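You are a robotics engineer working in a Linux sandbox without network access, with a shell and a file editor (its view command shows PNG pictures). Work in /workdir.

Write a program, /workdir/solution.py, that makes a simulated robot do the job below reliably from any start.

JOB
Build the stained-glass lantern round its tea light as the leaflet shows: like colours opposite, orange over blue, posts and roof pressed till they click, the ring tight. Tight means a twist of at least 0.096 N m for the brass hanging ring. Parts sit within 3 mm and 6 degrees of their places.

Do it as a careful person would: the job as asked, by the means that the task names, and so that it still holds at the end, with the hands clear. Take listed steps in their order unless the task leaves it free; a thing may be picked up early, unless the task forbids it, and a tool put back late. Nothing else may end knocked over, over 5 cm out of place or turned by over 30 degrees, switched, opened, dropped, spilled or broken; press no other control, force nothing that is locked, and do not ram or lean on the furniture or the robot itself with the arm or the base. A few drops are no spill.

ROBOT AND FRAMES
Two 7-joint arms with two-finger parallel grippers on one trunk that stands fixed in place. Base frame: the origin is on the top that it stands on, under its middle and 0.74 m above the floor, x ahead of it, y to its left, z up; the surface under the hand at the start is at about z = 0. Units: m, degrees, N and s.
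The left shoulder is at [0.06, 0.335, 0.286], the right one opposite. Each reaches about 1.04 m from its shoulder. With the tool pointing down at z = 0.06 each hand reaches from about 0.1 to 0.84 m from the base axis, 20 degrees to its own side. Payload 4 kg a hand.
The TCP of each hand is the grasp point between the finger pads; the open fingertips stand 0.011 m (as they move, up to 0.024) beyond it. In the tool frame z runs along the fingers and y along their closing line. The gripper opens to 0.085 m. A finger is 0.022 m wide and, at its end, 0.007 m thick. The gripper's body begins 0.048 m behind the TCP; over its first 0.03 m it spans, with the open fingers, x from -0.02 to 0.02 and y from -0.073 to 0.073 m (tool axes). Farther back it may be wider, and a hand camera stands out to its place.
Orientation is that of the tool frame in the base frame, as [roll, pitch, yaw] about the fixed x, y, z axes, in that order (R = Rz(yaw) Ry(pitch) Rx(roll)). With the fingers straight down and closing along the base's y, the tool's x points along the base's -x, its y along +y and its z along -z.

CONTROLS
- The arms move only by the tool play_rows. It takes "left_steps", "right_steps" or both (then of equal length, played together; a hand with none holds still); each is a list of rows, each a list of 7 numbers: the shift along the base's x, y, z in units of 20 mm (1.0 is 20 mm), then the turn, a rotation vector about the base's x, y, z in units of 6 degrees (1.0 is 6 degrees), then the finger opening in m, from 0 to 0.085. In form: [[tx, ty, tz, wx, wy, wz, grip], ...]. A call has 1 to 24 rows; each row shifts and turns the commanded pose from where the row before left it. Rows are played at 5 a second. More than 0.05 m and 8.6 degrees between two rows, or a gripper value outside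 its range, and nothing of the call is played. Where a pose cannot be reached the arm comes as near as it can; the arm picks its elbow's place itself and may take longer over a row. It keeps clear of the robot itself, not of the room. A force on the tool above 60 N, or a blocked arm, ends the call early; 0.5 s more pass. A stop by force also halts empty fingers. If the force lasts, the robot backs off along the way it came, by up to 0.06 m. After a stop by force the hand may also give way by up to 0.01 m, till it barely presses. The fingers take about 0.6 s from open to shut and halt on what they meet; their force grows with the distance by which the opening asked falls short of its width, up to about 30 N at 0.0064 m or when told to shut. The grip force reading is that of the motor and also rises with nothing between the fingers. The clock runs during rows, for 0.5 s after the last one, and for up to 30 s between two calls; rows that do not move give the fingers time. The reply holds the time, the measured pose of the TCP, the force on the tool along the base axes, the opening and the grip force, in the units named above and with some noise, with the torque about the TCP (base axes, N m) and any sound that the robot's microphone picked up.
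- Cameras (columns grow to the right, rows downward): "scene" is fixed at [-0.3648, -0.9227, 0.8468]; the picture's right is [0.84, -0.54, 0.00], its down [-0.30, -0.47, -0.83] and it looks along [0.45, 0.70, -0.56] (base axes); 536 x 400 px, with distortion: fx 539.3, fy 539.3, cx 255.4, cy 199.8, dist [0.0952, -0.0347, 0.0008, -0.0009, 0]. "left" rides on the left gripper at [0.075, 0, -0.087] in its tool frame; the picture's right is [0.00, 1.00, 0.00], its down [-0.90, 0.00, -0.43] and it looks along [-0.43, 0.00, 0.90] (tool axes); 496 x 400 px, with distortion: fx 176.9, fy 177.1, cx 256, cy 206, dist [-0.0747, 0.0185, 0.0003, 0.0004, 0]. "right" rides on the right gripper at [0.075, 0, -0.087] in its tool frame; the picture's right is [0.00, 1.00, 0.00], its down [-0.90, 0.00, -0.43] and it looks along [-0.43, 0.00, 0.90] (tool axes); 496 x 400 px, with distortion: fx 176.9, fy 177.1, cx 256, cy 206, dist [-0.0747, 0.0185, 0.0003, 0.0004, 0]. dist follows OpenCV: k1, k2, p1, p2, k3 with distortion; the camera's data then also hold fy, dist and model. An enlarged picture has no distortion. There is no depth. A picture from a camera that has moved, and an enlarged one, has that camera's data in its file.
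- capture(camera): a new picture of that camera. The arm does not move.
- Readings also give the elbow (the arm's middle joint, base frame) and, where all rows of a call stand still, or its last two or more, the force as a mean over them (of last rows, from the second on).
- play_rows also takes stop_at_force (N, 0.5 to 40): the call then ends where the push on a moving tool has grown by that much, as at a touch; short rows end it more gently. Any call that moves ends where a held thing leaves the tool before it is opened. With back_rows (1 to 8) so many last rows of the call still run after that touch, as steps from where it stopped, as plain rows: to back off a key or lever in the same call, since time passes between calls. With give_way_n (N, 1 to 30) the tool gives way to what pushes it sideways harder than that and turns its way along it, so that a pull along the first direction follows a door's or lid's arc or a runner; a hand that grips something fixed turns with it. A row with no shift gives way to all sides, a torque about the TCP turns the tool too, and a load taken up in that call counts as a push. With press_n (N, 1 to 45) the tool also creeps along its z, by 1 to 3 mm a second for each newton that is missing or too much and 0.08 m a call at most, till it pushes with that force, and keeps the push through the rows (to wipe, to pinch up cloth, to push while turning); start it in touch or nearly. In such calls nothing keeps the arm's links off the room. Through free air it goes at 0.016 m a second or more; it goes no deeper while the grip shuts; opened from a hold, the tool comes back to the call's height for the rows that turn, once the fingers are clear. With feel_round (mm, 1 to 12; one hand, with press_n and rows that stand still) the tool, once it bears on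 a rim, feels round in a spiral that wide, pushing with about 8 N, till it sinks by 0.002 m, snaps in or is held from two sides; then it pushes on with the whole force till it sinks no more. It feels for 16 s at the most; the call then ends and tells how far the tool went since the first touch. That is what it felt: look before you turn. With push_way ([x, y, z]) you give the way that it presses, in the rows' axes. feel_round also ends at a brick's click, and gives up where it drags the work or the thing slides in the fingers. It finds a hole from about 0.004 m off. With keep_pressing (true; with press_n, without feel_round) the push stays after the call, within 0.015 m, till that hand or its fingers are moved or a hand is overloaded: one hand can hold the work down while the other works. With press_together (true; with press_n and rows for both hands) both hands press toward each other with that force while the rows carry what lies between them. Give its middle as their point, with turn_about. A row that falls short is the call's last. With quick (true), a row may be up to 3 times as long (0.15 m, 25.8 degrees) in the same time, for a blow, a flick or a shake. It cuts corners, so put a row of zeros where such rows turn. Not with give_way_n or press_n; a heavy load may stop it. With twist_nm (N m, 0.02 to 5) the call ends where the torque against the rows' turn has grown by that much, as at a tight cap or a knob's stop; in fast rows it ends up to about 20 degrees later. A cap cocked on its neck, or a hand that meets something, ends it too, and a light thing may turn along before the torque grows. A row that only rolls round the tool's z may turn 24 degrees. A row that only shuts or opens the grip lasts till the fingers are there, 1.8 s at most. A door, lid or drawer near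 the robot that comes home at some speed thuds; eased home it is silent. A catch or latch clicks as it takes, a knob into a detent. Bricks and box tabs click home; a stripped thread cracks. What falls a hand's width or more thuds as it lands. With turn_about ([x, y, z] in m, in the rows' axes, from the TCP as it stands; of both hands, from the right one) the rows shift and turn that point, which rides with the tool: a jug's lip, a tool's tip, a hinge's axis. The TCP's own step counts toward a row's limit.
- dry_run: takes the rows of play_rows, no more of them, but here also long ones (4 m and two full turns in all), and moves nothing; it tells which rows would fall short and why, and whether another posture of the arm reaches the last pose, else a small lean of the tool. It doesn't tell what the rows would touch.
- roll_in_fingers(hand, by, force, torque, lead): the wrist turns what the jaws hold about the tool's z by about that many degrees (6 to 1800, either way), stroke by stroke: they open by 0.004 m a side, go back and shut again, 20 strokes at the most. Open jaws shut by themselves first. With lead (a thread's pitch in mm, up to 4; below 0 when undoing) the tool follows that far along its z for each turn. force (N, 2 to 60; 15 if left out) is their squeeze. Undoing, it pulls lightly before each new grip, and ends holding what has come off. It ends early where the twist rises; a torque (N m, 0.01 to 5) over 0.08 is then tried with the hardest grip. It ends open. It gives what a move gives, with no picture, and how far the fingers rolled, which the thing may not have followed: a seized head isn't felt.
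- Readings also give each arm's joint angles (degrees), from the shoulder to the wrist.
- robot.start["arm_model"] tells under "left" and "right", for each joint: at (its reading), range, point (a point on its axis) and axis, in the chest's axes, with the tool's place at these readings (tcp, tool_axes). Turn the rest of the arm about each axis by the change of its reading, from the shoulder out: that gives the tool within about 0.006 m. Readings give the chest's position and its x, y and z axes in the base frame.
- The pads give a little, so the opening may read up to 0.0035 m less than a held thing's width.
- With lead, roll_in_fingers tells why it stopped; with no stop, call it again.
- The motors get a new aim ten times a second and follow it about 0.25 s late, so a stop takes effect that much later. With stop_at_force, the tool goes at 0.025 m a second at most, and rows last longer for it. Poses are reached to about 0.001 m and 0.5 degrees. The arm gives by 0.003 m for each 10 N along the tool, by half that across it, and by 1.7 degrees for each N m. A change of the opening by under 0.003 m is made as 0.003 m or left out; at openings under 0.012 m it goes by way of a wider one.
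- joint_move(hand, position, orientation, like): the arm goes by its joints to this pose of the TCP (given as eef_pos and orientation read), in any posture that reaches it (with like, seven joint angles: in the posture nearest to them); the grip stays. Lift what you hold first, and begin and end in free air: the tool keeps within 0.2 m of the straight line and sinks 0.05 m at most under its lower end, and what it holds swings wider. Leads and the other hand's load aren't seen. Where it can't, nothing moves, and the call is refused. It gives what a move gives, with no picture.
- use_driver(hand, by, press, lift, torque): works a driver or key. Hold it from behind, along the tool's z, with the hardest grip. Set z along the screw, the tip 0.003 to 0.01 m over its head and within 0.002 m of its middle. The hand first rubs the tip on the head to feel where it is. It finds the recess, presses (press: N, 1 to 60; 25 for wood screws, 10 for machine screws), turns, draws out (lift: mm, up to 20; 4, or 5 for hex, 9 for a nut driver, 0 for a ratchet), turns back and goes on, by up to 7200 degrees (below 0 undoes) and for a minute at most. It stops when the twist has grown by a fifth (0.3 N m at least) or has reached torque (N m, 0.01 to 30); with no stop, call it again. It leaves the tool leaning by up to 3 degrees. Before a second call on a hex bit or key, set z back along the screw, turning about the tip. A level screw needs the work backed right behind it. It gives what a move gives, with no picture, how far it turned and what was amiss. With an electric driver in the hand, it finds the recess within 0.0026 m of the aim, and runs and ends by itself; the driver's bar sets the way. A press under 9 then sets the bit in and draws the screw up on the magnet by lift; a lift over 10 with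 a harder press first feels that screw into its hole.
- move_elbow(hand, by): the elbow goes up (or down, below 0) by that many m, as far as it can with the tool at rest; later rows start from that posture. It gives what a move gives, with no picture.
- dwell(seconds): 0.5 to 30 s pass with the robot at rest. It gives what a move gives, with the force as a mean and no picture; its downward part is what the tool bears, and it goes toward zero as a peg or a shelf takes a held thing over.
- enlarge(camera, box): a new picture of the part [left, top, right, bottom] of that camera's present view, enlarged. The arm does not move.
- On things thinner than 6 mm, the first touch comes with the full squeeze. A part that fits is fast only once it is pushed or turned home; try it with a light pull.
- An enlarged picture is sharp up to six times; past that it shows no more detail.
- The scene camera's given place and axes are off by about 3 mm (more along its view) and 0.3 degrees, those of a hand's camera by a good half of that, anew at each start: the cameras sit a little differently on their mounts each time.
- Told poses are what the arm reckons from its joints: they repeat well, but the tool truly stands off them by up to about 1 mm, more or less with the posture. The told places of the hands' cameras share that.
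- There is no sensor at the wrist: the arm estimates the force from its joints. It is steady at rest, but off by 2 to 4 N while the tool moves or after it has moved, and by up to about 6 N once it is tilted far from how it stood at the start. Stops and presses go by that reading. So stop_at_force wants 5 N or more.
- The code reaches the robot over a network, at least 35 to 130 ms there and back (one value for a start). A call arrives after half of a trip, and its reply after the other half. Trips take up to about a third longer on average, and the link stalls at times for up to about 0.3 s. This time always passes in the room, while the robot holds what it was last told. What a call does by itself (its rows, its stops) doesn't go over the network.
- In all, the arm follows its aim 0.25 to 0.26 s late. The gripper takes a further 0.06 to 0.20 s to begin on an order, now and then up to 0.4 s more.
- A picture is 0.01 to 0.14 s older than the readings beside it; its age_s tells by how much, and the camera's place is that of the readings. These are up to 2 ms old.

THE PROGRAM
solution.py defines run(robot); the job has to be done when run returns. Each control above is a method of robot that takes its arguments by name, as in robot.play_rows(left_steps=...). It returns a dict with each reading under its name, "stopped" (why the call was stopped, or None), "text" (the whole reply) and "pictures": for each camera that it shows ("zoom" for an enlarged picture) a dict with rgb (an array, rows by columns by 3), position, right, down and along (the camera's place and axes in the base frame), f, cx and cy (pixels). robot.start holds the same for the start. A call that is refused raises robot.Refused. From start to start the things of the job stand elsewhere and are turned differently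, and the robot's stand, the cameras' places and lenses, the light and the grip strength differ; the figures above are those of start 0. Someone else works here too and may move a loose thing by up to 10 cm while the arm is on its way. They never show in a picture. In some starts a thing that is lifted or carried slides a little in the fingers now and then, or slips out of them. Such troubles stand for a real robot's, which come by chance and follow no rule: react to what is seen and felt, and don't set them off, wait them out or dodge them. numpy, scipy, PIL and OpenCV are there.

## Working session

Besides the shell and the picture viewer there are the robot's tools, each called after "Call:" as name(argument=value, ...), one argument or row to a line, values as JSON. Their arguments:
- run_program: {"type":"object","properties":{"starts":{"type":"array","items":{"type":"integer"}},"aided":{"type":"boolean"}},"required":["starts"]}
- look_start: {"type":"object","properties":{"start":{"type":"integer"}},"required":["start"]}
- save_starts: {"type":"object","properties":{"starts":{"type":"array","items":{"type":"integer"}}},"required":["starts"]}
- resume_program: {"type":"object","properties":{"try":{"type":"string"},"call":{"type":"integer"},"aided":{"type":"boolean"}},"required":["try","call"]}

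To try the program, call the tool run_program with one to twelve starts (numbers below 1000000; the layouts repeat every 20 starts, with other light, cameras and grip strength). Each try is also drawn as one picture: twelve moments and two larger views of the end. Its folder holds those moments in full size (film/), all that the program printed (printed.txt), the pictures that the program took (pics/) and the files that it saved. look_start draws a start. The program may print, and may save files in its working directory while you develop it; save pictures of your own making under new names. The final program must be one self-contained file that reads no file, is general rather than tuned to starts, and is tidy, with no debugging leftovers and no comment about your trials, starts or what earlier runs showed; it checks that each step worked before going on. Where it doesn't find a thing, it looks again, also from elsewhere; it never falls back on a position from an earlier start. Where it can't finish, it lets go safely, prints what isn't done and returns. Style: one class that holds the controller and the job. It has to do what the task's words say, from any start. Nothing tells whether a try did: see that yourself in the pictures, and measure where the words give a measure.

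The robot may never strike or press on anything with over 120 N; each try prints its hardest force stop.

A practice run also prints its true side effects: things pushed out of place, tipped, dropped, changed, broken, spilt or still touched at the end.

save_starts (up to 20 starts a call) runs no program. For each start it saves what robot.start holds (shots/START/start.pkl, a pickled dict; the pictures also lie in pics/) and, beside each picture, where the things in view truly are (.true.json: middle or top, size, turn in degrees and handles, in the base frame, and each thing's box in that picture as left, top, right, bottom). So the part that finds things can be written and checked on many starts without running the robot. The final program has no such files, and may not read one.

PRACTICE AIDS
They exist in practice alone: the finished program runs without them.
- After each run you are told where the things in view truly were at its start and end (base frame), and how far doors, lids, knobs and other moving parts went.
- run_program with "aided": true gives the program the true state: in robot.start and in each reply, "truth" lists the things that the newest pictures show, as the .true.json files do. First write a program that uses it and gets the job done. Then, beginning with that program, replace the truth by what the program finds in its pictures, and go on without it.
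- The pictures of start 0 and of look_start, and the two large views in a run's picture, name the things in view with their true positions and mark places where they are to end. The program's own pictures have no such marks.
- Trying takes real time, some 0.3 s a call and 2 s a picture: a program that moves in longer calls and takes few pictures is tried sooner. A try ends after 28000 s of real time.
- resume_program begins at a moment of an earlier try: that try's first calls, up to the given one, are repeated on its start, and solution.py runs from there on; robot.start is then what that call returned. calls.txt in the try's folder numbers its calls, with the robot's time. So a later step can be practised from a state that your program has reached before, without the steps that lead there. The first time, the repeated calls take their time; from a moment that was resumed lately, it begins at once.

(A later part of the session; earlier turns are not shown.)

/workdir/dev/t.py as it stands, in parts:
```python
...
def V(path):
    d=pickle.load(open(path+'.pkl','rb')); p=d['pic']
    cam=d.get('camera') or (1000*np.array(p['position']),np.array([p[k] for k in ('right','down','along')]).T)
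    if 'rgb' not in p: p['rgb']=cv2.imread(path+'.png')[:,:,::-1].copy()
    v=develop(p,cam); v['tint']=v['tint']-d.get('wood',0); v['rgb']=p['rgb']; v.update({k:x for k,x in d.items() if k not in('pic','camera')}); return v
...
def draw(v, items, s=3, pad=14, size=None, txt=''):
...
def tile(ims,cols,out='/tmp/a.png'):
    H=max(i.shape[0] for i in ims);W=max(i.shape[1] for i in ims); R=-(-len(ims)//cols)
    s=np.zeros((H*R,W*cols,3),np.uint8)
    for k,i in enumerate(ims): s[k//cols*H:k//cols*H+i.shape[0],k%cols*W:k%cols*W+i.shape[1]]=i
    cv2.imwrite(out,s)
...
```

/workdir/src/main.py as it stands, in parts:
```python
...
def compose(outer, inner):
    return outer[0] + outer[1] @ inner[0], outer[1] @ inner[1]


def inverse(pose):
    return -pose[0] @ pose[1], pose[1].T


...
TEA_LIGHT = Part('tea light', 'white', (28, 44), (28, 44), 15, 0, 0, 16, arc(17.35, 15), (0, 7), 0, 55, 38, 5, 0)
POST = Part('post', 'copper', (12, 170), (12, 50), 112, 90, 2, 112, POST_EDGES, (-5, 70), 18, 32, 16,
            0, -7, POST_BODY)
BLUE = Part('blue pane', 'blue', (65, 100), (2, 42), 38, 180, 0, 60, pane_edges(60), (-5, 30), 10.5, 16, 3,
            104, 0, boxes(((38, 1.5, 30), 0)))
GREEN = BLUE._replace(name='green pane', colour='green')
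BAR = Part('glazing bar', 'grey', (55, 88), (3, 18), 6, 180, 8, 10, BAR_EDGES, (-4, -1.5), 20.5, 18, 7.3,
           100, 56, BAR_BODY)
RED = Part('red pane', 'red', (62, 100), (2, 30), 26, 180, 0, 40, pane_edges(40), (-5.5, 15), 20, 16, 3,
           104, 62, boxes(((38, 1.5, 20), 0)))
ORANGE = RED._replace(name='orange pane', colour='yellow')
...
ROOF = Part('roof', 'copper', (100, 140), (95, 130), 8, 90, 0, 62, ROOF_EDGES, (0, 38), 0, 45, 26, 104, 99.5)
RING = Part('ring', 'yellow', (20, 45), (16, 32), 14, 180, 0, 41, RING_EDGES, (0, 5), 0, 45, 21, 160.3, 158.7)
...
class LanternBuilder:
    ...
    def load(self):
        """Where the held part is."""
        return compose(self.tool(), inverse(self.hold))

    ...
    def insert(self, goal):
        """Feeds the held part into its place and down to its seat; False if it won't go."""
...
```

Call:
run_program(
  starts=[2,7,8,9,10,11,12,13],
  aided=true,
)

```text
start 2: the program ran to its end; ended at 916 s after 708 calls; force stops 0; side effects: none; picture: runs/021_start2/film.png
truly, at the start (base frame, m): white tea light middle [0.32, 0.2, 0.023], turned -90.0 degrees; tall blue pane middle [0.213, 0.065, 0.045], turned 0.0 degrees; grey glazing bar middle [0.213, 0.245, 0.028], turned 0.0 degrees; short orange pane middle [0.213, -0.165, 0.035], turned 0.0 degrees; tall blue pane middle [0.213, 0.11, 0.045], turned 0.0 degrees; grey glazing bar middle [0.213, 0.285, 0.028], turned 0.0 degrees; short orange pane middle [0.213, -0.21, 0.035], turned 0.0 degrees; tall green pane middle [0.213, 0.155, 0.045], turned 0.0 degrees; grey glazing bar middle [0.213, 0.325, 0.028], turned 0.0 degrees; short red pane middle [0.213, -0.255, 0.035], turned 0.0 degrees; tall green pane middle [0.213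, 0.2, 0.045], turned 0.0 degrees; grey glazing bar middle [0.213, 0.365, 0.028], turned 0.0 degrees; short red pane middle [0.213, -0.3, 0.035], turned 0.0 degrees; grooved lantern post middle [0.273, -0.365, 0.073], turned -90.0 degrees; grooved lantern post middle [0.273, -0.425, 0.073], turned -90.0 degrees; grooved lantern post middle [0.217, -0.365, 0.073], turned -90.0 degrees
truly, at the end (base frame, m): white tea light middle [0.231, -0.05, 0.037], turned -90.0 degrees; tall blue pane middle [0.189, -0.049, 0.059], turned 90.0 degrees; grey glazing bar middle [0.272, -0.049, 0.09], turned 90.0 degrees; short orange pane middle [0.189, -0.05, 0.111], turned -90.0 degrees; tall blue pane middle [0.272, -0.049, 0.059], turned 90.0 degrees; grey glazing bar middle [0.189, -0.05, 0.09], turned 90.0 degrees; short orange pane middle [0.273, -0.05, 0.111], turned -90.0 degrees; tall green pane middle [0.231, -0.008, 0.059], turned 0.0 degrees; grey glazing bar middle [0.23, -0.092, 0.09], turned 0.0 degrees; short red pane middle [0.23, -0.092, 0.111], turned 0.0 degrees; tall green pane middle [0.231, -0.092, 0.059], turned 0.0 degrees; grey glazing bar middle [0.231, -0.008, 0.09], turned 0.0 degrees; short red pane middle [0.231, -0.007, 0.111], turned 0.0 degrees; grooved lantern post middle [0.188, -0.007, 0.077], turned -90.0 degrees; grooved lantern post middle [0.272, -0.092, 0.077], turned -90.0 degrees; grooved lantern post middle [0.188, -0.091, 0.077], turned -90.0 degrees
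The lantern is built.
t 915.6 calls 708 pictures 169 clicks 5

start 7: the program ran to its end; ended at 1011 s after 766 calls; force stops 0; side effects: none; picture: runs/021_start7/film.png
truly, at the start (base frame, m): white tea light middle [0.32, 0.2, 0.023], turned -90.0 degrees; tall blue pane middle [0.213, 0.065, 0.045], turned 0.0 degrees; grey glazing bar middle [0.213, 0.245, 0.028], turned 0.0 degrees; short orange pane middle [0.213, -0.165, 0.035], turned 0.0 degrees; tall blue pane middle [0.213, 0.11, 0.045], turned 0.0 degrees; grey glazing bar middle [0.213, 0.285, 0.028], turned 0.0 degrees; short orange pane middle [0.213, -0.21, 0.035], turned 0.0 degrees; tall green pane middle [0.213, 0.155, 0.045], turned 0.0 degrees; grey glazing bar middle [0.213, 0.325, 0.028], turned 0.0 degrees; short red pane middle [0.213, -0.255, 0.035], turned 0.0 degrees; tall green pane middle [0.213, 0.2, 0.045], turned 0.0 degrees; grey glazing bar middle [0.213, 0.365, 0.028], turned 0.0 degrees; short red pane middle [0.213, -0.3, 0.035], turned 0.0 degrees; grooved lantern post middle [0.273, -0.365, 0.073], turned -90.0 degrees; grooved lantern post middle [0.273, -0.425, 0.073], turned -90.0 degrees; grooved lantern post middle [0.217, -0.365, 0.073], turned -90.0 degrees
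truly, at the end (base frame, m): white tea light middle [0.23, -0.051, 0.037], turned -90.0 degrees; tall blue pane middle [0.188, -0.05, 0.059], turned 89.0 degrees; grey glazing bar middle [0.272, -0.051, 0.09], turned 89.0 degrees; short orange pane middle [0.188, -0.05, 0.111], turned -91.0 degrees; tall blue pane middle [0.272, -0.051, 0.059], turned 90.0 degrees; grey glazing bar middle [0.188, -0.05, 0.09], turned 89.0 degrees; short orange pane middle [0.272, -0.051, 0.111], turned -91.0 degrees; tall green pane middle [0.231, -0.008, 0.059], turned -1.0 degrees; grey glazing bar middle [0.23, -0.092, 0.09], turned -1.0 degrees; short red pane middle [0.23, -0.092, 0.111], turned 0.0 degrees; tall green pane middle [0.23, -0.092, 0.059], turned -1.0 degrees; grey glazing bar middle [0.231, -0.008, 0.09], turned 0.0 degrees; grooved lantern post middle [0.188, -0.008, 0.077], turned -90.0 degrees; grooved lantern post middle [0.272, -0.092, 0.077], turned -91.0 degrees; grooved lantern post middle [0.188, -0.092, 0.077], turned -91.0 degrees; copper lantern roof middle [0.23, -0.05, 0.158], turned -90.0 degrees
The lantern is built.
t 1011.3 calls 766 pictures 186 clicks 5

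start 8: the program ran to its end; ended at 742 s after 570 calls; force stops 0; side effects: none; picture: runs/021_start8/film.png
truly, at the start (base frame, m): white tea light middle [0.32, 0.2, 0.023], turned -90.0 degrees; tall blue pane middle [0.213, 0.065, 0.045], turned 0.0 degrees; grey glazing bar middle [0.213, 0.245, 0.028], turned 0.0 degrees; short orange pane middle [0.213, -0.165, 0.035], turned 0.0 degrees; tall blue pane middle [0.213, 0.11, 0.045], turned 0.0 degrees; grey glazing bar middle [0.213, 0.285, 0.028], turned 0.0 degrees; short orange pane middle [0.213, -0.21, 0.035], turned 0.0 degrees; tall green pane middle [0.213, 0.155, 0.045], turned 0.0 degrees; grey glazing bar middle [0.213, 0.325, 0.028], turned 0.0 degrees; short red pane middle [0.213, -0.255, 0.035], turned 0.0 degrees; tall green pane middle [0.213, 0.2, 0.045], turned 0.0 degrees; grey glazing bar middle [0.213, 0.365, 0.028], turned 0.0 degrees; short red pane middle [0.213, -0.3, 0.035], turned 0.0 degrees; grooved lantern post middle [0.273, -0.365, 0.073], turned -90.0 degrees; grooved lantern post middle [0.273, -0.425, 0.073], turned -90.0 degrees; grooved lantern post middle [0.217, -0.365, 0.073], turned -90.0 degrees
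truly, at the end (base frame, m): white tea light middle [0.231, -0.051, 0.037], turned -90.0 degrees; tall blue pane middle [0.188, -0.051, 0.059], turned 90.0 degrees; grey glazing bar middle [0.272, -0.051, 0.09], turned 90.0 degrees; short orange pane middle [0.188, -0.05, 0.111], turned -90.0 degrees; tall blue pane middle [0.272, -0.05, 0.059], turned 90.0 degrees; grey glazing bar middle [0.188, -0.05, 0.09], turned 90.0 degrees; short orange pane middle [0.272, -0.05, 0.111], turned -90.0 degrees; tall green pane middle [0.23, -0.008, 0.059], turned 0.0 degrees; grey glazing bar middle [0.231, -0.092, 0.09], turned 0.0 degrees; short red pane middle [0.23, -0.092, 0.111], turned 0.0 degrees; tall green pane middle [0.23, -0.092, 0.059], turned 0.0 degrees; grey glazing bar middle [0.23, -0.008, 0.09], turned 0.0 degrees; short red pane middle [0.23, -0.008, 0.111], turned 0.0 degrees; grooved lantern post middle [0.272, -0.008, 0.077], turned -90.0 degrees; grooved lantern post middle [0.188, -0.008, 0.077], turned -90.0 degrees; grooved lantern post middle [0.272, -0.092, 0.077], turned -90.0 degrees
Stopped: a catch has come open.
Not done: roof, ring.
t 741.9 calls 570 pictures 120 clicks 4

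start 9: the program ran to its end; ended at 972 s after 714 calls; force stops 0; side effects: none; picture: runs/021_start9/film.png
truly, at the start (base frame, m): white tea light middle [0.32, 0.2, 0.023], turned -90.0 degrees; tall blue pane middle [0.213, 0.065, 0.045], turned 0.0 degrees; grey glazing bar middle [0.213, 0.245, 0.028], turned 0.0 degrees; short orange pane middle [0.213, -0.165, 0.035], turned 0.0 degrees; tall blue pane middle [0.213, 0.11, 0.045], turned 0.0 degrees; grey glazing bar middle [0.213, 0.285, 0.028], turned 0.0 degrees; short orange pane middle [0.213, -0.21, 0.035], turned 0.0 degrees; tall green pane middle [0.213, 0.155, 0.045], turned 0.0 degrees; grey glazing bar middle [0.213, 0.325, 0.028], turned 0.0 degrees; short red pane middle [0.213, -0.255, 0.035], turned 0.0 degrees; tall green pane middle [0.213, 0.2, 0.045], turned 0.0 degrees; grey glazing bar middle [0.213, 0.365, 0.028], turned 0.0 degrees; short red pane middle [0.213, -0.3, 0.035], turned 0.0 degrees; grooved lantern post middle [0.273, -0.365, 0.073], turned -90.0 degrees; grooved lantern post middle [0.273, -0.425, 0.073], turned -90.0 degrees; grooved lantern post middle [0.217, -0.365, 0.073], turned -90.0 degrees
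truly, at the end (base frame, m): white tea light middle [0.231, -0.05, 0.037], turned -90.0 degrees; tall blue pane middle [0.189, -0.049, 0.059], turned 90.0 degrees; grey glazing bar middle [0.272, -0.049, 0.09], turned 90.0 degrees; short orange pane middle [0.189, -0.049, 0.111], turned -90.0 degrees; tall blue pane middle [0.273, -0.05, 0.059], turned 90.0 degrees; grey glazing bar middle [0.189, -0.049, 0.09], turned 90.0 degrees; short orange pane middle [0.273, -0.049, 0.111], turned -90.0 degrees; tall green pane middle [0.23, -0.008, 0.059], turned 0.0 degrees; grey glazing bar middle [0.23, -0.092, 0.09], turned 0.0 degrees; short red pane middle [0.231, -0.091, 0.111], turned 0.0 degrees; tall green pane middle [0.23, -0.092, 0.059], turned 0.0 degrees; grey glazing bar middle [0.23, -0.008, 0.09], turned 0.0 degrees; short red pane middle [0.231, -0.007, 0.111], turned 0.0 degrees; grooved lantern post middle [0.273, -0.007, 0.077], turned -89.0 degrees; grooved lantern post middle [0.189, -0.007, 0.077], turned -89.0 degrees; grooved lantern post middle [0.272, -0.091, 0.077], turned -90.0 degrees
The lantern is built.
t 971.7 calls 714 pictures 169 clicks 5

start 10: the program ran to its end; ended at 778 s after 580 calls; force stops 0; side effects: none; picture: runs/021_start10/film.png
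truly, at the start (base frame, m): white tea light middle [0.32, 0.2, 0.023], turned -90.0 degrees; tall blue pane middle [0.213, 0.065, 0.045], turned 0.0 degrees; grey glazing bar middle [0.213, 0.245, 0.028], turned 0.0 degrees; short orange pane middle [0.213, -0.165, 0.035], turned 0.0 degrees; tall blue pane middle [0.213, 0.11, 0.045], turned 0.0 degrees; grey glazing bar middle [0.213, 0.285, 0.028], turned 0.0 degrees; short orange pane middle [0.213, -0.21, 0.035], turned 0.0 degrees; tall green pane middle [0.213, 0.155, 0.045], turned 0.0 degrees; grey glazing bar middle [0.213, 0.325, 0.028], turned 0.0 degrees; short red pane middle [0.213, -0.255, 0.035], turned 0.0 degrees; tall green pane middle [0.213, 0.2, 0.045], turned 0.0 degrees; grey glazing bar middle [0.213, 0.365, 0.028], turned 0.0 degrees; short red pane middle [0.213, -0.3, 0.035], turned 0.0 degrees; grooved lantern post middle [0.273, -0.365, 0.073], turned -90.0 degrees; grooved lantern post middle [0.273, -0.425, 0.073], turned -90.0 degrees; grooved lantern post middle [0.217, -0.365, 0.073], turned -90.0 degrees
truly, at the end (base frame, m): white tea light middle [0.23, -0.051, 0.037], turned -90.0 degrees; tall blue pane middle [0.189, -0.051, 0.059], turned 90.0 degrees; grey glazing bar middle [0.272, -0.051, 0.09], turned 90.0 degrees; short orange pane middle [0.188, -0.051, 0.111], turned -90.0 degrees; tall blue pane middle [0.272, -0.051, 0.059], turned 90.0 degrees; grey glazing bar middle [0.188, -0.05, 0.09], turned 90.0 degrees; short orange pane middle [0.272, -0.051, 0.111], turned -90.0 degrees; tall green pane middle [0.23, -0.008, 0.059], turned 0.0 degrees; grey glazing bar middle [0.23, -0.092, 0.09], turned 0.0 degrees; short red pane middle [0.23, -0.093, 0.111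], turned 0.0 degrees; tall green pane middle [0.23, -0.092, 0.059], turned 0.0 degrees; grey glazing bar middle [0.23, -0.009, 0.09], turned 0.0 degrees; short red pane middle [0.23, -0.009, 0.111], turned 0.0 degrees; grooved lantern post middle [0.272, -0.008, 0.077], turned -91.0 degrees; grooved lantern post middle [0.188, -0.008, 0.077], turned -90.0 degrees; grooved lantern post middle [0.272, -0.092, 0.077], turned -90.0 degrees
Stopped: it found no way there; nothing moved.
Not done: ring.
t 777.7 calls 579 pictures 133 clicks 5

start 11: the program ran to its end; ended at 1252 s after 967 calls; force stops 1, the hardest at 60 N; side effects: none; picture: runs/021_start11/film.png
truly, at the start (base frame, m): white tea light middle [0.32, 0.2, 0.023], turned -90.0 degrees; tall blue pane middle [0.213, 0.065, 0.045], turned 0.0 degrees; grey glazing bar middle [0.213, 0.245, 0.028], turned 0.0 degrees; short orange pane middle [0.213, -0.165, 0.035], turned 0.0 degrees; tall blue pane middle [0.213, 0.11, 0.045], turned 0.0 degrees; grey glazing bar middle [0.213, 0.285, 0.028], turned 0.0 degrees; short orange pane middle [0.213, -0.21, 0.035], turned 0.0 degrees; tall green pane middle [0.213, 0.155, 0.045], turned 0.0 degrees; grey glazing bar middle [0.213, 0.325, 0.028], turned 0.0 degrees; short red pane middle [0.213, -0.255, 0.035], turned 0.0 degrees; tall green pane middle [0.213, 0.2, 0.045], turned 0.0 degrees; grey glazing bar middle [0.213, 0.365, 0.028], turned 0.0 degrees; short red pane middle [0.213, -0.3, 0.035], turned 0.0 degrees; grooved lantern post middle [0.273, -0.365, 0.073], turned -90.0 degrees; grooved lantern post middle [0.273, -0.425, 0.073], turned -90.0 degrees; grooved lantern post middle [0.217, -0.365, 0.073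], turned -90.0 degrees
truly, at the end (base frame, m): white tea light middle [0.231, -0.05, 0.037], turned -90.0 degrees; tall blue pane middle [0.188, -0.049, 0.059], turned 90.0 degrees; grey glazing bar middle [0.273, -0.05, 0.09], turned 90.0 degrees; short orange pane middle [0.189, -0.05, 0.111], turned -90.0 degrees; tall blue pane middle [0.273, -0.05, 0.059], turned 90.0 degrees; grey glazing bar middle [0.188, -0.05, 0.09], turned 90.0 degrees; short orange pane middle [0.273, -0.05, 0.111], turned -90.0 degrees; tall green pane middle [0.23, -0.008, 0.059], turned 0.0 degrees; grey glazing bar middle [0.23, -0.092, 0.09], turned 0.0 degrees; short red pane middle [0.231, -0.091, 0.111], turned 0.0 degrees; tall green pane middle [0.231, -0.092, 0.059], turned 0.0 degrees; grey glazing bar middle [0.23, -0.008, 0.09], turned 0.0 degrees; grooved lantern post middle [0.189, -0.008, 0.077], turned -91.0 degrees; grooved lantern post middle [0.272, -0.092, 0.077], turned -90.0 degrees; grooved lantern post middle [0.188, -0.092, 0.077], turned -90.0 degrees; copper lantern roof middle [0.231, -0.05, 0.158], turned -90.0 degrees
The lantern is built.
t 1252.3 calls 967 pictures 199 clicks 5

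start 12: the program ran to its end; ended at 944 s after 704 calls; force stops 0; side effects: none; picture: runs/021_start12/film.png
truly, at the start (base frame, m): white tea light middle [0.32, 0.2, 0.023], turned -90.0 degrees; tall blue pane middle [0.213, 0.065, 0.045], turned 0.0 degrees; grey glazing bar middle [0.213, 0.245, 0.028], turned 0.0 degrees; short orange pane middle [0.213, -0.165, 0.035], turned 0.0 degrees; tall blue pane middle [0.213, 0.11, 0.045], turned 0.0 degrees; grey glazing bar middle [0.213, 0.285, 0.028], turned 0.0 degrees; short orange pane middle [0.213, -0.21, 0.035], turned 0.0 degrees; tall green pane middle [0.213, 0.155, 0.045], turned 0.0 degrees; grey glazing bar middle [0.213, 0.325, 0.028], turned 0.0 degrees; short red pane middle [0.213, -0.255, 0.035], turned 0.0 degrees; tall green pane middle [0.213, 0.2, 0.045], turned 0.0 degrees; grey glazing bar middle [0.213, 0.365, 0.028], turned 0.0 degrees; short red pane middle [0.213, -0.3, 0.035], turned 0.0 degrees; grooved lantern post middle [0.273, -0.365, 0.073], turned -90.0 degrees; grooved lantern post middle [0.273, -0.425, 0.073], turned -90.0 degrees; grooved lantern post middle [0.217, -0.365, 0.073], turned -90.0 degrees
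truly, at the end (base frame, m): white tea light middle [0.231, -0.05, 0.037], turned -90.0 degrees; tall blue pane middle [0.188, -0.049, 0.059], turned 90.0 degrees; grey glazing bar middle [0.272, -0.049, 0.09], turned 90.0 degrees; short orange pane middle [0.189, -0.049, 0.111], turned -90.0 degrees; tall blue pane middle [0.273, -0.049, 0.059], turned 90.0 degrees; grey glazing bar middle [0.189, -0.049, 0.09], turned 90.0 degrees; short orange pane middle [0.272, -0.05, 0.111], turned -90.0 degrees; tall green pane middle [0.231, -0.008, 0.059], turned 0.0 degrees; grey glazing bar middle [0.231, -0.092, 0.09], turned 0.0 degrees; short red pane middle [0.231, -0.091, 0.111], turned 0.0 degrees; tall green pane middle [0.231, -0.092, 0.059], turned 0.0 degrees; grey glazing bar middle [0.231, -0.007, 0.09], turned 0.0 degrees; short red pane middle [0.231, -0.007, 0.111], turned 0.0 degrees; grooved lantern post middle [0.273, -0.008, 0.077], turned -89.0 degrees; grooved lantern post middle [0.189, -0.007, 0.077], turned -89.0 degrees; grooved lantern post middle [0.272, -0.092, 0.077], turned -90.0 degrees
The lantern is built.
t 943.7 calls 704 pictures 174 clicks 5

start 13: the program ran to its end; ended at 925 s after 731 calls; force stops 0; side effects: none; picture: runs/021_start13/film.png
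truly, at the start (base frame, m): white tea light middle [0.32, 0.2, 0.023], turned -90.0 degrees; tall blue pane middle [0.213, 0.065, 0.045], turned 0.0 degrees; grey glazing bar middle [0.213, 0.245, 0.028], turned 0.0 degrees; short orange pane middle [0.213, -0.165, 0.035], turned 0.0 degrees; tall blue pane middle [0.213, 0.11, 0.045], turned 0.0 degrees; grey glazing bar middle [0.213, 0.285, 0.028], turned 0.0 degrees; short orange pane middle [0.213, -0.21, 0.035], turned 0.0 degrees; tall green pane middle [0.213, 0.155, 0.045], turned 0.0 degrees; grey glazing bar middle [0.213, 0.325, 0.028], turned 0.0 degrees; short red pane middle [0.213, -0.255, 0.035], turned 0.0 degrees; tall green pane middle [0.213, 0.2, 0.045], turned 0.0 degrees; grey glazing bar middle [0.213, 0.365, 0.028], turned 0.0 degrees; short red pane middle [0.213, -0.3, 0.035], turned 0.0 degrees; grooved lantern post middle [0.273, -0.365, 0.073], turned -90.0 degrees; grooved lantern post middle [0.273, -0.425, 0.073], turned -90.0 degrees; grooved lantern post middle [0.217, -0.365, 0.073], turned -90.0 degrees
truly, at the end (base frame, m): white tea light middle [0.231, -0.05, 0.037], turned -90.0 degrees; tall blue pane middle [0.188, -0.05, 0.059], turned 90.0 degrees; grey glazing bar middle [0.272, -0.051, 0.09], turned 90.0 degrees; short orange pane middle [0.188, -0.05, 0.111], turned -90.0 degrees; tall blue pane middle [0.272, -0.05, 0.059], turned 90.0 degrees; grey glazing bar middle [0.188, -0.05, 0.09], turned 90.0 degrees; short orange pane middle [0.272, -0.05, 0.111], turned -90.0 degrees; tall green pane middle [0.231, -0.008, 0.059], turned 0.0 degrees; grey glazing bar middle [0.23, -0.092, 0.09], turned 0.0 degrees; short red pane middle [0.23, -0.092, 0.111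], turned 0.0 degrees; tall green pane middle [0.23, -0.092, 0.059], turned 0.0 degrees; grey glazing bar middle [0.23, -0.008, 0.09], turned 0.0 degrees; grooved lantern post middle [0.188, -0.008, 0.077], turned -90.0 degrees; grooved lantern post middle [0.272, -0.092, 0.077], turned -90.0 degrees; grooved lantern post middle [0.188, -0.092, 0.077], turned -90.0 degrees; copper lantern roof middle [0.23, -0.05, 0.158], turned -90.0 degrees
The lantern is built.
t 924.7 calls 731 pictures 173 clicks 5
```

```bash
cd /workdir; for s in 2 7 8 9 10 11 12 13; do echo "#### $s"; grep -E '!!|  R (match|grab|hand_over|lay_down)' runs/021_start$s/log.txt | grep -vE "heard=[a-z ]*snap[a-z ]* clicks=[0-9] stopped=None" | sed -E 's/ y \[[^]]*\] x \[[^]]*\]//; s/the commanded pose is now the measured one//; s/mount_part\///' | cut -c1-200; done
```

```text
#### 2
  !! #75 step 1 slide 1.7
  !! #109 step 2 slide 2.5
  !! #420 step 13 slide 4.2
  !! #430 t568.3 step 13 place/insert/sink heard=pop, pop clicks=2 stopped=stopped in row 11 (right hand): the force on the tool changed by as much as was asked; the commanded pose now lies on the row
  !! #432 t570.3 step 13 let_go/set_grip heard=snap, snap clicks=4 stopped=None
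  !! #448 step 14 slide 27.1
  !! #458 t604.3 step 14 place/insert/sink heard=pop clicks=3 stopped=None
  !! #476 step 15 slide -1.3
#### 7
  !! #355 step 11 slide 1.4
  !! #408 step 13 slide 5.8
  !! #420 t569.4 step 13 place/insert/sink heard=pop, pop clicks=2 stopped=stopped in row 11 (right hand): the force on the tool changed by as much as was asked; the commanded pose now lies on the row
  !! #487 t655.1 step 15 place/insert/sink heard=pop clicks=3 stopped=stopped in row 11 (right hand): the force on the tool changed by as much as was asked; the commanded pose now lies on the row's li
  !! #570 step 18 insert -> False
  !! #577 step 18 insert -> False
  !! #584 step 18 insert -> False
  R lay_down -> None #596 t 800.8
#### 8
  !! #331 t440.8 step 9 place/insert/sink heard=pop clicks=3 stopped=None
  !! #471 step 14 slide -2.3
  !! #559 t729.8 step 17 place/insert/sink heard=pop clicks=3 stopped=None
#### 9
  !! #99 step 2 slide 13.1
  !! #221 step 6 slide 13.1
  !! #387 step 12 slide 2.3
  !! #440 t611.5 step 14 place/insert/line_up heard=pop clicks=3 stopped=None
  !! #442 t615.9 step 14 place/insert/sink heard=pop clicks=3 stopped=stopped in row 11 (right hand): the force on the tool changed by as much as was asked; the commanded pose now lies on the row's li
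  !! #504 step 16 slide 10.9
#### 10
  !! #166 step 4 slide 3.0
  !! #442 step 14 slide -2.6
  !! #557 step 18 insert -> False
  !! #564 step 18 insert -> False
  !! #571 step 18 insert -> False
  !! #577 t773.7 step 18 withdraw/let_go/set_grip heard=thud clicks=5 stopped=None
#### 11
  !! #71 step 1 slide 1.6
  !! #101 step 2 slide 1.5
  !! #161 step 4 slide 1.5
  !! #192 step 5 slide 3.8
  !! #197 t256.5 step 5 place/insert/sink heard=pop clicks=3 stopped=None
  !! #198 t261.9 step 5 place/insert/sink heard=snap, pop clicks=3 stopped=None
  !! #217 step 6 slide 3.7
  !! #252 t318.1 step 6 place/insert/line_up heard=pop clicks=3 stopped=None
  !! #256 step 6 insert -> False
  !! #258 step 6 slide 1.4
  !! #277 t339.1 step 6 place/insert/line_up heard=pop clicks=3 stopped=None
  !! #301 t360.5 step 6 place/insert/line_up heard=pop clicks=3 stopped=None
  !! #306 step 6 insert -> False
  !! #354 step 6 insert -> False
  R lay_down -> None #362 t 421.8
  R match066 q 1.85 at [331.07 128.62  16.49] tilt 89 yaw -0 | truth tall blue pane [0.331, 0.13, 0.017] yaw 0.0 tilt 90
  !! #379 t454.6 step 6 fetch/retrieve/grab/set_grip heard=None clicks=3 stopped=stopped in row 1 (left hand): the force on the tool passed its limit at 60 N (the readings are from after the stop); 
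  R grab -> False: cost -1.4 left at [331.07 128.62  16.49] z [ 0.01 -0.01 -1.  ] w 76 proper True
  !! #381 step 6 retrieve -> False
  R match071 q 1.84 at [297.04 195.9   16.7 ] tilt 89 yaw 169 | truth tall blue pane [0.297, 0.197, 0.017] yaw -11.0 tilt 90
  R grab -> None: cost -1.3 left at [297.04 195.9   16.7 ] z [ 0.02 -0.02 -1.  ] w 76 proper True
  R grab -> True: cost 0.3 left at [297.04 195.9   16.7 ] z [ 0.02 -0.02 -1.  ] w 60 proper False
  R lay_down -> None #409 t 521.9
  !! #409 step 6 retrieve -> False
  R match076 q 1.85 at [325.8   98.71  16.08] tilt 90 yaw 90 | truth tall blue pane [0.326, 0.1, 0.017] yaw -90.0 tilt 90
  R grab -> True: cost -1.3 left at [325.8   98.71  16.08] z [ 0.   -0.01 -1.  ] w 76 proper True
  R hand_over -> True #443 t 584.1
  !! #450 t591.8 step 6 place/insert/line_up heard=pop clicks=2 stopped=None
  !! #690 t916.0 step 14 place/insert/sink heard=pop clicks=3 stopped=stopped in row 11 (right hand): the force on the tool changed by as much as was asked; the commanded pose now lies on the row's li
  !! #755 step 16 slide -1.5
#### 12
  !! #432 step 14 slide -1.9
  !! #528 step 18 inspect -> None
#### 13
  !! #185 t234.6 step 4 place/secure/press/ease_off heard=pop clicks=3 stopped=None
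  !! #185 step 4 secure -> False
  !! #359 step 10 slide -2.2
  !! #367 t470.0 step 10 place/insert/sink heard=pop clicks=3 stopped=stopped in row 11 (left hand): the force on the tool changed by as much as was asked; the commanded pose now lies on the row's lin
```

```bash
cd /workdir && cat > dev/sl.py <<'EOF'
import sys; sys.path.insert(0,'/workdir/dev')
from t import *
P={p.name:p for p in (TEA_LIGHT,POST,BLUE,GREEN,BAR,RED,ORANGE,ROOF,RING)}
for run in sys.argv[1:]:
    print('##',run)
    for g in sorted(glob.glob(run+'/p*check_*.pkl')):
        d=pickle.load(open(g,'rb')); part=P[d['part']]
        if 'fits' not in d or not d['truth']: continue
        L=compose(d['tool'],inverse(d['hold'])); c=L[0]+L[1][:,2]*part.top/2
        T=min(d['truth'],key=lambda t:np.linalg.norm(1000*np.array(t['centre'])-c))
        e=(1000*np.array(T['centre'])-c)@L[1]
        if np.linalg.norm(e)>45: 
            if part is RING: print(g[-22:-4],'ring',[round(float(f[4]),2) for f in d['fits']],[ (f[3][0]-L[0])@L[1] for f in d['fits']])
            continue
        fits=[(round(float(f[4]),2),((f[3][0]-L[0])@L[1]).round(1)) for f in d['fits']]
        if abs(e[0])>1.6 or abs(e[2])>1.6 or min(T['tilt'],180-T['tilt'])>=1 or any(abs(f[1][2])>1.2 and f[0]>fits[0][0]+.04 for f in fits):
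            print(g[-22:-4],part.name,'true off',e.round(1),'tilt',T['tilt'],'fits',' '.join(f'{q} {o}' for q,o in fits))
EOF
python3 dev/sl.py runs/021_start{2,7,8,9,10,11,12,13}
```

```text
## runs/021_start2
021_01_check_slide post true off [-0.7  0.4 -1.8] tilt 0 fits 0.34 [-0.  0.  0.] 0.61 [ 0.   0.1 -1.7]
027_02_check_slide post true off [ 0.   0.4 -1.9] tilt 0 fits 0.31 [-0. -0.  0.] 0.63 [ 0.  -0.1 -2.5]
p031_03_check_hold post true off [0.1 0.1 0.1] tilt 1 fits 0.64 [ 0.4  0.  -0. ]
033_03_check_slide post true off [-0.3 -0.2  0.3] tilt 1 fits 0.66 [-0. -0. -0.] 0.66 [ 0. -0.  0.]
p067_09_check_hold glazing bar true off [0.4 0.5 0.1] tilt 1 fits 0.58 [ 0.3 -0.1  0. ]
069_09_check_slide glazing bar true off [1.1 0.  0.8] tilt 1 fits 0.61 [0.  0.1 0. ] 0.63 [-0.1  0.1  0.6]
p085_12_check_hold glazing bar true off [ 0.3 -0.3  0.1] tilt 1 fits 0.62 [-0.1 -0.1  0. ]
087_12_check_slide glazing bar true off [0.2 0.5 0.4] tilt 1 fits 0.58 [ 0.  -0.1  0. ] 0.59 [-0.  -0.1  0.2]
093_13_check_slide orange pane true off [ 0.2  0.1 -4.2] tilt 3 fits 0.39 [-0.  -0.1  0. ] 0.56 [-0.  -0.1 -4.2]
099_14_check_slide orange pane true off [0.6 0.2 0.9] tilt 0 fits 0.61 [ 0.  0. -0.] 0.7 [ -0.   -0.1 -27.1]
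105_15_check_slide red pane true off [-0.  -0.1  0.3] tilt 0 fits 0.62 [ 0.  -0.1 -0. ] 0.7 [-0.  -0.1  1.3]
p121_18_check_hold ring [0.55] [array([-0.23, -0.1 ,  0.  ])]
123_18_check_slide ring [0.52, 0.51] [array([ 0.  ,  0.03, -0.  ]), array([-0.  , -0.  ,  0.07])]
## runs/021_start7
p073_10_check_hold glazing bar true off [ 0.5  0.4 -0. ] tilt 1 fits 0.62 [ 0.4  0.  -0. ]
075_10_check_slide glazing bar true off [ 0.4 -0.3  0.5] tilt 1 fits 0.49 [-0.   0.1  0. ] 0.49 [-0.   0.   2.4]
p079_11_check_hold glazing bar true off [ 0.4  0.5 -0. ] tilt 1 fits 0.62 [-0.1  0.1  0. ]
081_11_check_slide glazing bar true off [ 0.3  0.3 -1.8] tilt 2 fits 0.35 [ 0. -0.  0.] 0.54 [-0.   0.1 -2.3]
093_13_check_slide orange pane true off [ 1.6 -0.  -5.3] tilt 3 fits 0.36 [-0.  -0.1  0. ] 0.53 [ 0.  -0.1 -5.8]
p121_18_check_hold ring [0.59] [array([-0.1 , -0.02, -0.  ])]
123_18_check_slide ring [0.28, 0.28] [array([ 0.  , -0.15, -0.  ]), array([-0.  , -0.15, -0.17])]
124_18_check_slide ring [0.27, 0.26] [array([-0.  , -0.08, -0.  ]), array([ 0.02, -0.06, -0.1 ])]
p125_18_check_hold ring [0.25] [array([-0.07, -0.02,  0.  ])]
127_18_check_slide ring [0.29, 0.3] [array([ 0.  , -0.15,  0.  ]), array([-0.  , -0.15, -0.16])]
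128_18_check_slide ring [0.29, 0.29] [array([ 0. , -0.1,  0. ]), array([ 0.02, -0.15, -0.19])]
p129_18_check_hold ring [0.26] [array([-0.06, -0.02,  0.  ])]
131_18_check_slide ring [0.22, 0.23] [array([0.  , 0.04, 0.  ]), array([ 0.02, -0.04, -0.15])]
132_18_check_slide ring [0.22, 0.21] [array([0.  , 0.41, 0.  ]), array([ 0.02, -0.05, -0.16])]
p133_18_check_hold ring [0.21] [array([-0.13, -0.06,  0.  ])]
p138_18_check_hold ring [0.51] [array([ 0.07,  0.01, -0.  ])]
140_18_check_slide ring [0.47, 0.54] [array([-0.  ,  0.02, -0.  ]), array([-0.02,  0.03, -0.52])]
## runs/021_start8
p067_09_check_hold glazing bar true off [ 0.4 -0.1  0. ] tilt 1 fits 0.6 [-0. -0. -0.]
069_09_check_slide glazing bar true off [0.6 0.  0.3] tilt 1 fits 0.59 [ 0. -0. -0.] 0.63 [-0.  -0.   0.4]
p075_10_check_hold glazing bar true off [ 0.2 -0.1  0. ] tilt 1 fits 0.62 [ 0.  -0.1  0. ]
p081_11_check_hold glazing bar true off [0.3 0.2 0. ] tilt 1 fits 0.62 [-0. -0. -0.]
083_11_check_slide glazing bar true off [-1.  -0.2 -0.3] tilt 1 fits 0.61 [-0.   0.1 -0. ] 0.54 [-0.1  0.1  3. ]
p087_12_check_hold glazing bar true off [ 0.1 -0.5  0. ] tilt 1 fits 0.67 [ 0.1 -0.1 -0. ]
089_12_check_slide glazing bar true off [ 0.8 -0.3  0.6] tilt 1 fits 0.62 [-0.  -0.1  0. ] 0.54 [-0.  -0.1  2.3]
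101_14_check_slide orange pane true off [0.3 0.1 0.2] tilt 0 fits 0.64 [0. 0. 0.] 0.72 [0.  0.  2.3]
## runs/021_start9
027_02_check_slide post true off [  0.7   0.1 -11.7] tilt 0 fits 0.15 [ 0.  0. -0.] 0.57 [ -0.1   0.  -13.1]
051_06_check_slide blue pane true off [  0.   -0.1 -11.9] tilt 0 fits 0.22 [0.  0.6 0. ] 0.67 [  0.   -0.  -13.1]
p067_09_check_hold glazing bar true off [0.5 0.2 0.3] tilt 1 fits 0.63 [ 0.1 -0.1  0. ]
069_09_check_slide glazing bar true off [0.3 0.6 0.8] tilt 1 fits 0.59 [-0.   0.1  0. ] 0.61 [-0.   0.1  1.5]
p073_10_check_hold glazing bar true off [0.6 0.2 0.3] tilt 1 fits 0.62 [ 0.1 -0.1  0. ]
075_10_check_slide glazing bar true off [-0.3 -0.6  0.5] tilt 1 fits 0.62 [0.  0.1 0. ] 0.61 [0.  0.1 0.1]
p085_12_check_hold glazing bar true off [ 0.4 -0.1  0.3] tilt 1 fits 0.65 [ 0.2 -0.1  0. ]
087_12_check_slide glazing bar true off [ 1.2 -0.7 -0.8] tilt 2 fits 0.47 [ 0.  -0.1 -0. ] 0.66 [-0.  -0.1 -2.8]
099_14_check_slide orange pane true off [ 1.3  0.1 -5.1] tilt 3 fits 0.5 [ 0.   0.1 -0. ] 0.53 [ 0.  -0.  -3.1]
p103_15_check_hold red pane true off [2.1 0.  0.3] tilt 0 fits 0.65 [ 0.7 -0.2  0. ]
111_16_check_slide red pane true off [ 0.5  0.3 -9.9] tilt 0 fits 0.48 [-0.  0. -0.] 0.75 [ -0.1   0.  -10.9]
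p121_18_check_hold ring [0.56] [array([ 0.1 ,  0.03, -0.  ])]
123_18_check_slide ring [0.54, 0.51] [array([-0.,  0., -0.]), array([-0.04, -0.01, -0.08])]
## runs/021_start10
p067_09_check_hold glazing bar true off [-0.1  0.2 -0.2] tilt 1 fits 0.63 [0.5 0.  0. ]
069_09_check_slide glazing bar true off [ 0.8  0.6 -0.6] tilt 1 fits 0.63 [-0. -0.  0.] 0.47 [-0.  -0.   2.8]
075_10_check_slide glazing bar true off [ 0.9  0.2 -0.7] tilt 1 fits 0.58 [-0.   0.1 -0. ] 0.62 [-0.1  0.1 -0.7]
p079_11_check_hold glazing bar true off [-0.3 -0.4 -0.2] tilt 1 fits 0.63 [-0.4 -0.1  0. ]
081_11_check_slide glazing bar true off [-0.5  0.7 -0.1] tilt 1 fits 0.61 [ 0. -0.  0.] 0.58 [ 0.  -0.   2.3]
p085_12_check_hold glazing bar true off [-0.4  0.1  0.8] tilt 1 fits 0.61 [-0.1 -0.  -0. ]
087_12_check_slide glazing bar true off [0.1 0.1 0. ] tilt 1 fits 0.57 [-0. -0.  0.] 0.63 [-0.1  0.   0.5]
099_14_check_slide orange pane true off [0.7 0.5 0.6] tilt 0 fits 0.64 [0. 0. 0.] 0.72 [0.  0.  2.6]
p121_18_check_hold ring [0.54] [array([-0.53, -0.01, -0.  ])]
123_18_check_slide ring [0.23, 0.22] [array([ 0.  ,  0.02, -0.  ]), array([-0.04, -0.01, -0.12])]
124_18_check_slide ring [0.22, 0.19] [array([ 0.  ,  0.02, -0.  ]), array([-0.02,  0.93,  0.28])]
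p125_18_check_hold ring [0.2] [array([-0.13,  0.  ,  0.  ])]
127_18_check_slide ring [0.23, 0.19] [array([ 0.  , -0.01, -0.  ]), array([-0.04,  0.95,  0.38])]
128_18_check_slide ring [0.2, 0.18] [array([-0.  ,  0.02, -0.  ]), array([ -0.02,   0.01, -10.94])]
p129_18_check_hold ring [0.19] [array([-0.13, -0.  , -0.  ])]
131_18_check_slide ring [0.23, 0.17] [array([-0.  ,  0.02,  0.  ]), array([0.02, 0.83, 0.06])]
132_18_check_slide ring [0.22, 0.19] [array([0., 0., 0.]), array([  0.04,  -0.  , -11.07])]
p133_18_check_hold ring [0.2] [array([-0.13,  0.  ,  0.  ])]
## runs/021_start11
021_01_check_slide post true off [-0.  -0.4 -1.4] tilt 0 fits 0.35 [ 0.  -0.2 -0. ] 0.64 [-0.  -0.2 -1.6]
027_02_check_slide post true off [ 0.  -0.3 -0.8] tilt 1 fits 0.36 [-0.  0.  0.] 0.59 [-0.1  0.  -1.5]
045_05_check_slide blue pane true off [ 0.5 -0.2 -2.9] tilt 1 fits 0.49 [0.  0.1 0. ] 0.65 [-0.   0.1 -3.8]
051_06_check_slide blue pane true off [ 0.2 -0.  -3.9] tilt 2 fits 0.55 [ 0.  0. -0.] 0.61 [-0.   0.1 -3.7]
052_06_check_slide blue pane true off [-0.3 -0.7 -4.6] tilt 4 fits 0.46 [-0.  0. -0.] 0.6 [ 0.  -0.  -1.4]
p053_06_check_hold blue pane true off [-0.3 -0.6 -3.1] tilt 4 fits 0.59 [ 0.1  0.  -0. ]
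055_06_check_slide blue pane true off [-0.3 -0.6 -4. ] tilt 4 fits 0.56 [0. 0. 0.] 0.59 [ 0.  -0.  -0.6]
056_06_check_slide blue pane true off [-0.1 -0.3 -2.8] tilt 4 fits 0.56 [ 0.  0. -0.] 0.58 [ 0.  -0.  -0.7]
p057_06_check_hold blue pane true off [-0.1 -0.3 -2.8] tilt 4 fits 0.57 [-0.7 -0.  -0. ]
059_06_check_slide blue pane true off [ 1.  -0.3 -3.7] tilt 4 fits 0.57 [ 0.  0. -0.] 0.58 [ 0.  -0.  -0.5]
060_06_check_slide blue pane true off [ 0.5 -0.2 -3.5] tilt 4 fits 0.59 [ 0. -0.  0.] 0.59 [-0.  -0.  -0.4]
p061_06_check_hold blue pane true off [ 0.5 -0.2 -3.5] tilt 4 fits 0.59 [-0.4 -0.  -0. ]
p079_06_check_hold blue pane true off [ 1.7  0.1 -1.7] tilt 45 fits 0.57 [-0.5 -0.  -0. ]
081_06_check_slide blue pane true off [ 2.  -0.3 -6.3] tilt 2 fits 0.48 [-0. -0. -0.] 0.47 [-0.  -0.1 -4.5]
099_09_check_slide glazing bar true off [ 0.6  0.3 -1.1] tilt 1 fits 0.48 [-0. -0.  0.] 0.58 [-0.   0.  -1.1]
p109_11_check_hold glazing bar true off [0.2 0.1 0.4] tilt 1 fits 0.61 [ 0.1 -0.  -0. ]
111_11_check_slide glazing bar true off [0.4 0.6 0.9] tilt 1 fits 0.57 [ 0.  -0.1 -0. ] 0.52 [ 0.  -0.1  1.5]
117_12_check_slide glazing bar true off [0.3 0.8 0.2] tilt 1 fits 0.55 [ 0.  -0.1  0. ] 0.56 [ 0.  -0.1  0.3]
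129_14_check_slide orange pane true off [ 0.2 -0.4 -2.3] tilt 2 fits 0.5 [-0.  0.  0.] 0.57 [ 0.   0.  -0.8]
141_16_check_slide red pane true off [1.  0.2 0.7] tilt 0 fits 0.62 [-0.  -0.1 -0. ] 0.72 [-0.  -0.1  1.5]
p151_18_check_hold ring [0.51] [array([ 0.27, -0.12, -0.  ])]
153_18_check_slide ring [0.49, 0.52] [array([ 0.,  0., -0.]), array([-0.04,  0.03, -0.43])]
## runs/021_start12
p085_12_check_hold glazing bar true off [-0.2 -0.3 -0.1] tilt 1 fits 0.64 [-0.2 -0.1 -0. ]
087_12_check_slide glazing bar true off [0.3 0.4 0. ] tilt 1 fits 0.62 [ 0. -0.  0.] 0.55 [-0.  -0.   1.8]
099_14_check_slide orange pane true off [ 0.8 -0.2 -0.4] tilt 0 fits 0.67 [-0.  -0.1 -0. ] 0.75 [ 0.  -0.1  1.9]
p125_18_check_hold ring [0.5] [array([-0.04, -0.26,  0.  ])]
127_18_check_slide ring [0.49, 0.46] [array([ 0.  , -0.01,  0.  ]), array([0.  , 0.01, 0.62])]
## runs/021_start13
p071_09_check_hold glazing bar true off [-0.2 -0.1  0.3] tilt 1 fits 0.57 [-0.1 -0.1  0. ]
073_09_check_slide glazing bar true off [0.1 0.6 0.6] tilt 1 fits 0.54 [0.  0.1 0. ] 0.54 [-0.   0.1  0.4]
079_10_check_slide glazing bar true off [ 1.   0.2 -0. ] tilt 0 fits 0.52 [-0. -0. -0.] 0.57 [0.  0.  2.9]
p083_11_check_hold glazing bar true off [-0.2 -0.3  0.3] tilt 1 fits 0.65 [-0.3 -0.2 -0. ]
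085_11_check_slide glazing bar true off [-0.8  0.1  0.4] tilt 1 fits 0.62 [ 0. -0. -0.] 0.63 [-0.  -0.   0.1]
p089_12_check_hold glazing bar true off [-0.  -0.   0.3] tilt 1 fits 0.6 [-0.1 -0.1  0. ]
091_12_check_slide glazing bar true off [-0.9 -0.1 -0.2] tilt 1 fits 0.61 [ 0. -0. -0.] 0.63 [-0.1 -0.   0.3]
p125_18_check_hold ring [0.55] [array([-0.22, -0.01, -0.  ])]
127_18_check_slide ring [0.48, 0.48] [array([ 0.  , -0.01, -0.  ]), array([-0.04, -0.01,  0.08])]
```

```bash
cd /workdir && cat > /tmp/v.py <<'EOF'
import sys; sys.path.insert(0,'/workdir/dev')
from t import *
ims=[]
for r,n in ((2,'097'),(2,'099'),(2,'105'),(8,'101'),(2,'093'),(11,'049'),(11,'051'),(13,'079')):
    v=V(glob.glob(f'runs/021_start{r}/p{n}*.png')[0][:-4]); f=v['fits'][0]
    ims.append(draw(v,[(f[0],f[3])],size=(150,480),pad=22,txt=f"{r} {n} {f[4]:.2f}"))
tile(ims,8,'/tmp/a1.png'); ims=[]
for r,n in ((7,'121'),(7,'123'),(10,'123'),(2,'123')):
    v=V(glob.glob(f'runs/021_start{r}/p{n}*.png')[0][:-4]); f=v['fits'][0]
    ims.append(draw(v,[(f[0],f[3])],size=(300,360),pad=30,txt=f"{r} {n} {f[4]:.2f}"))
tile(ims,4,'/tmp/a2.png')
cv2.imwrite('/tmp/a.png',np.vstack([cv2.imread('/tmp/a1.png'),cv2.imread('/tmp/a2.png')]))
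EOF
python3 /tmp/v.py
```

```text
(no output)
```

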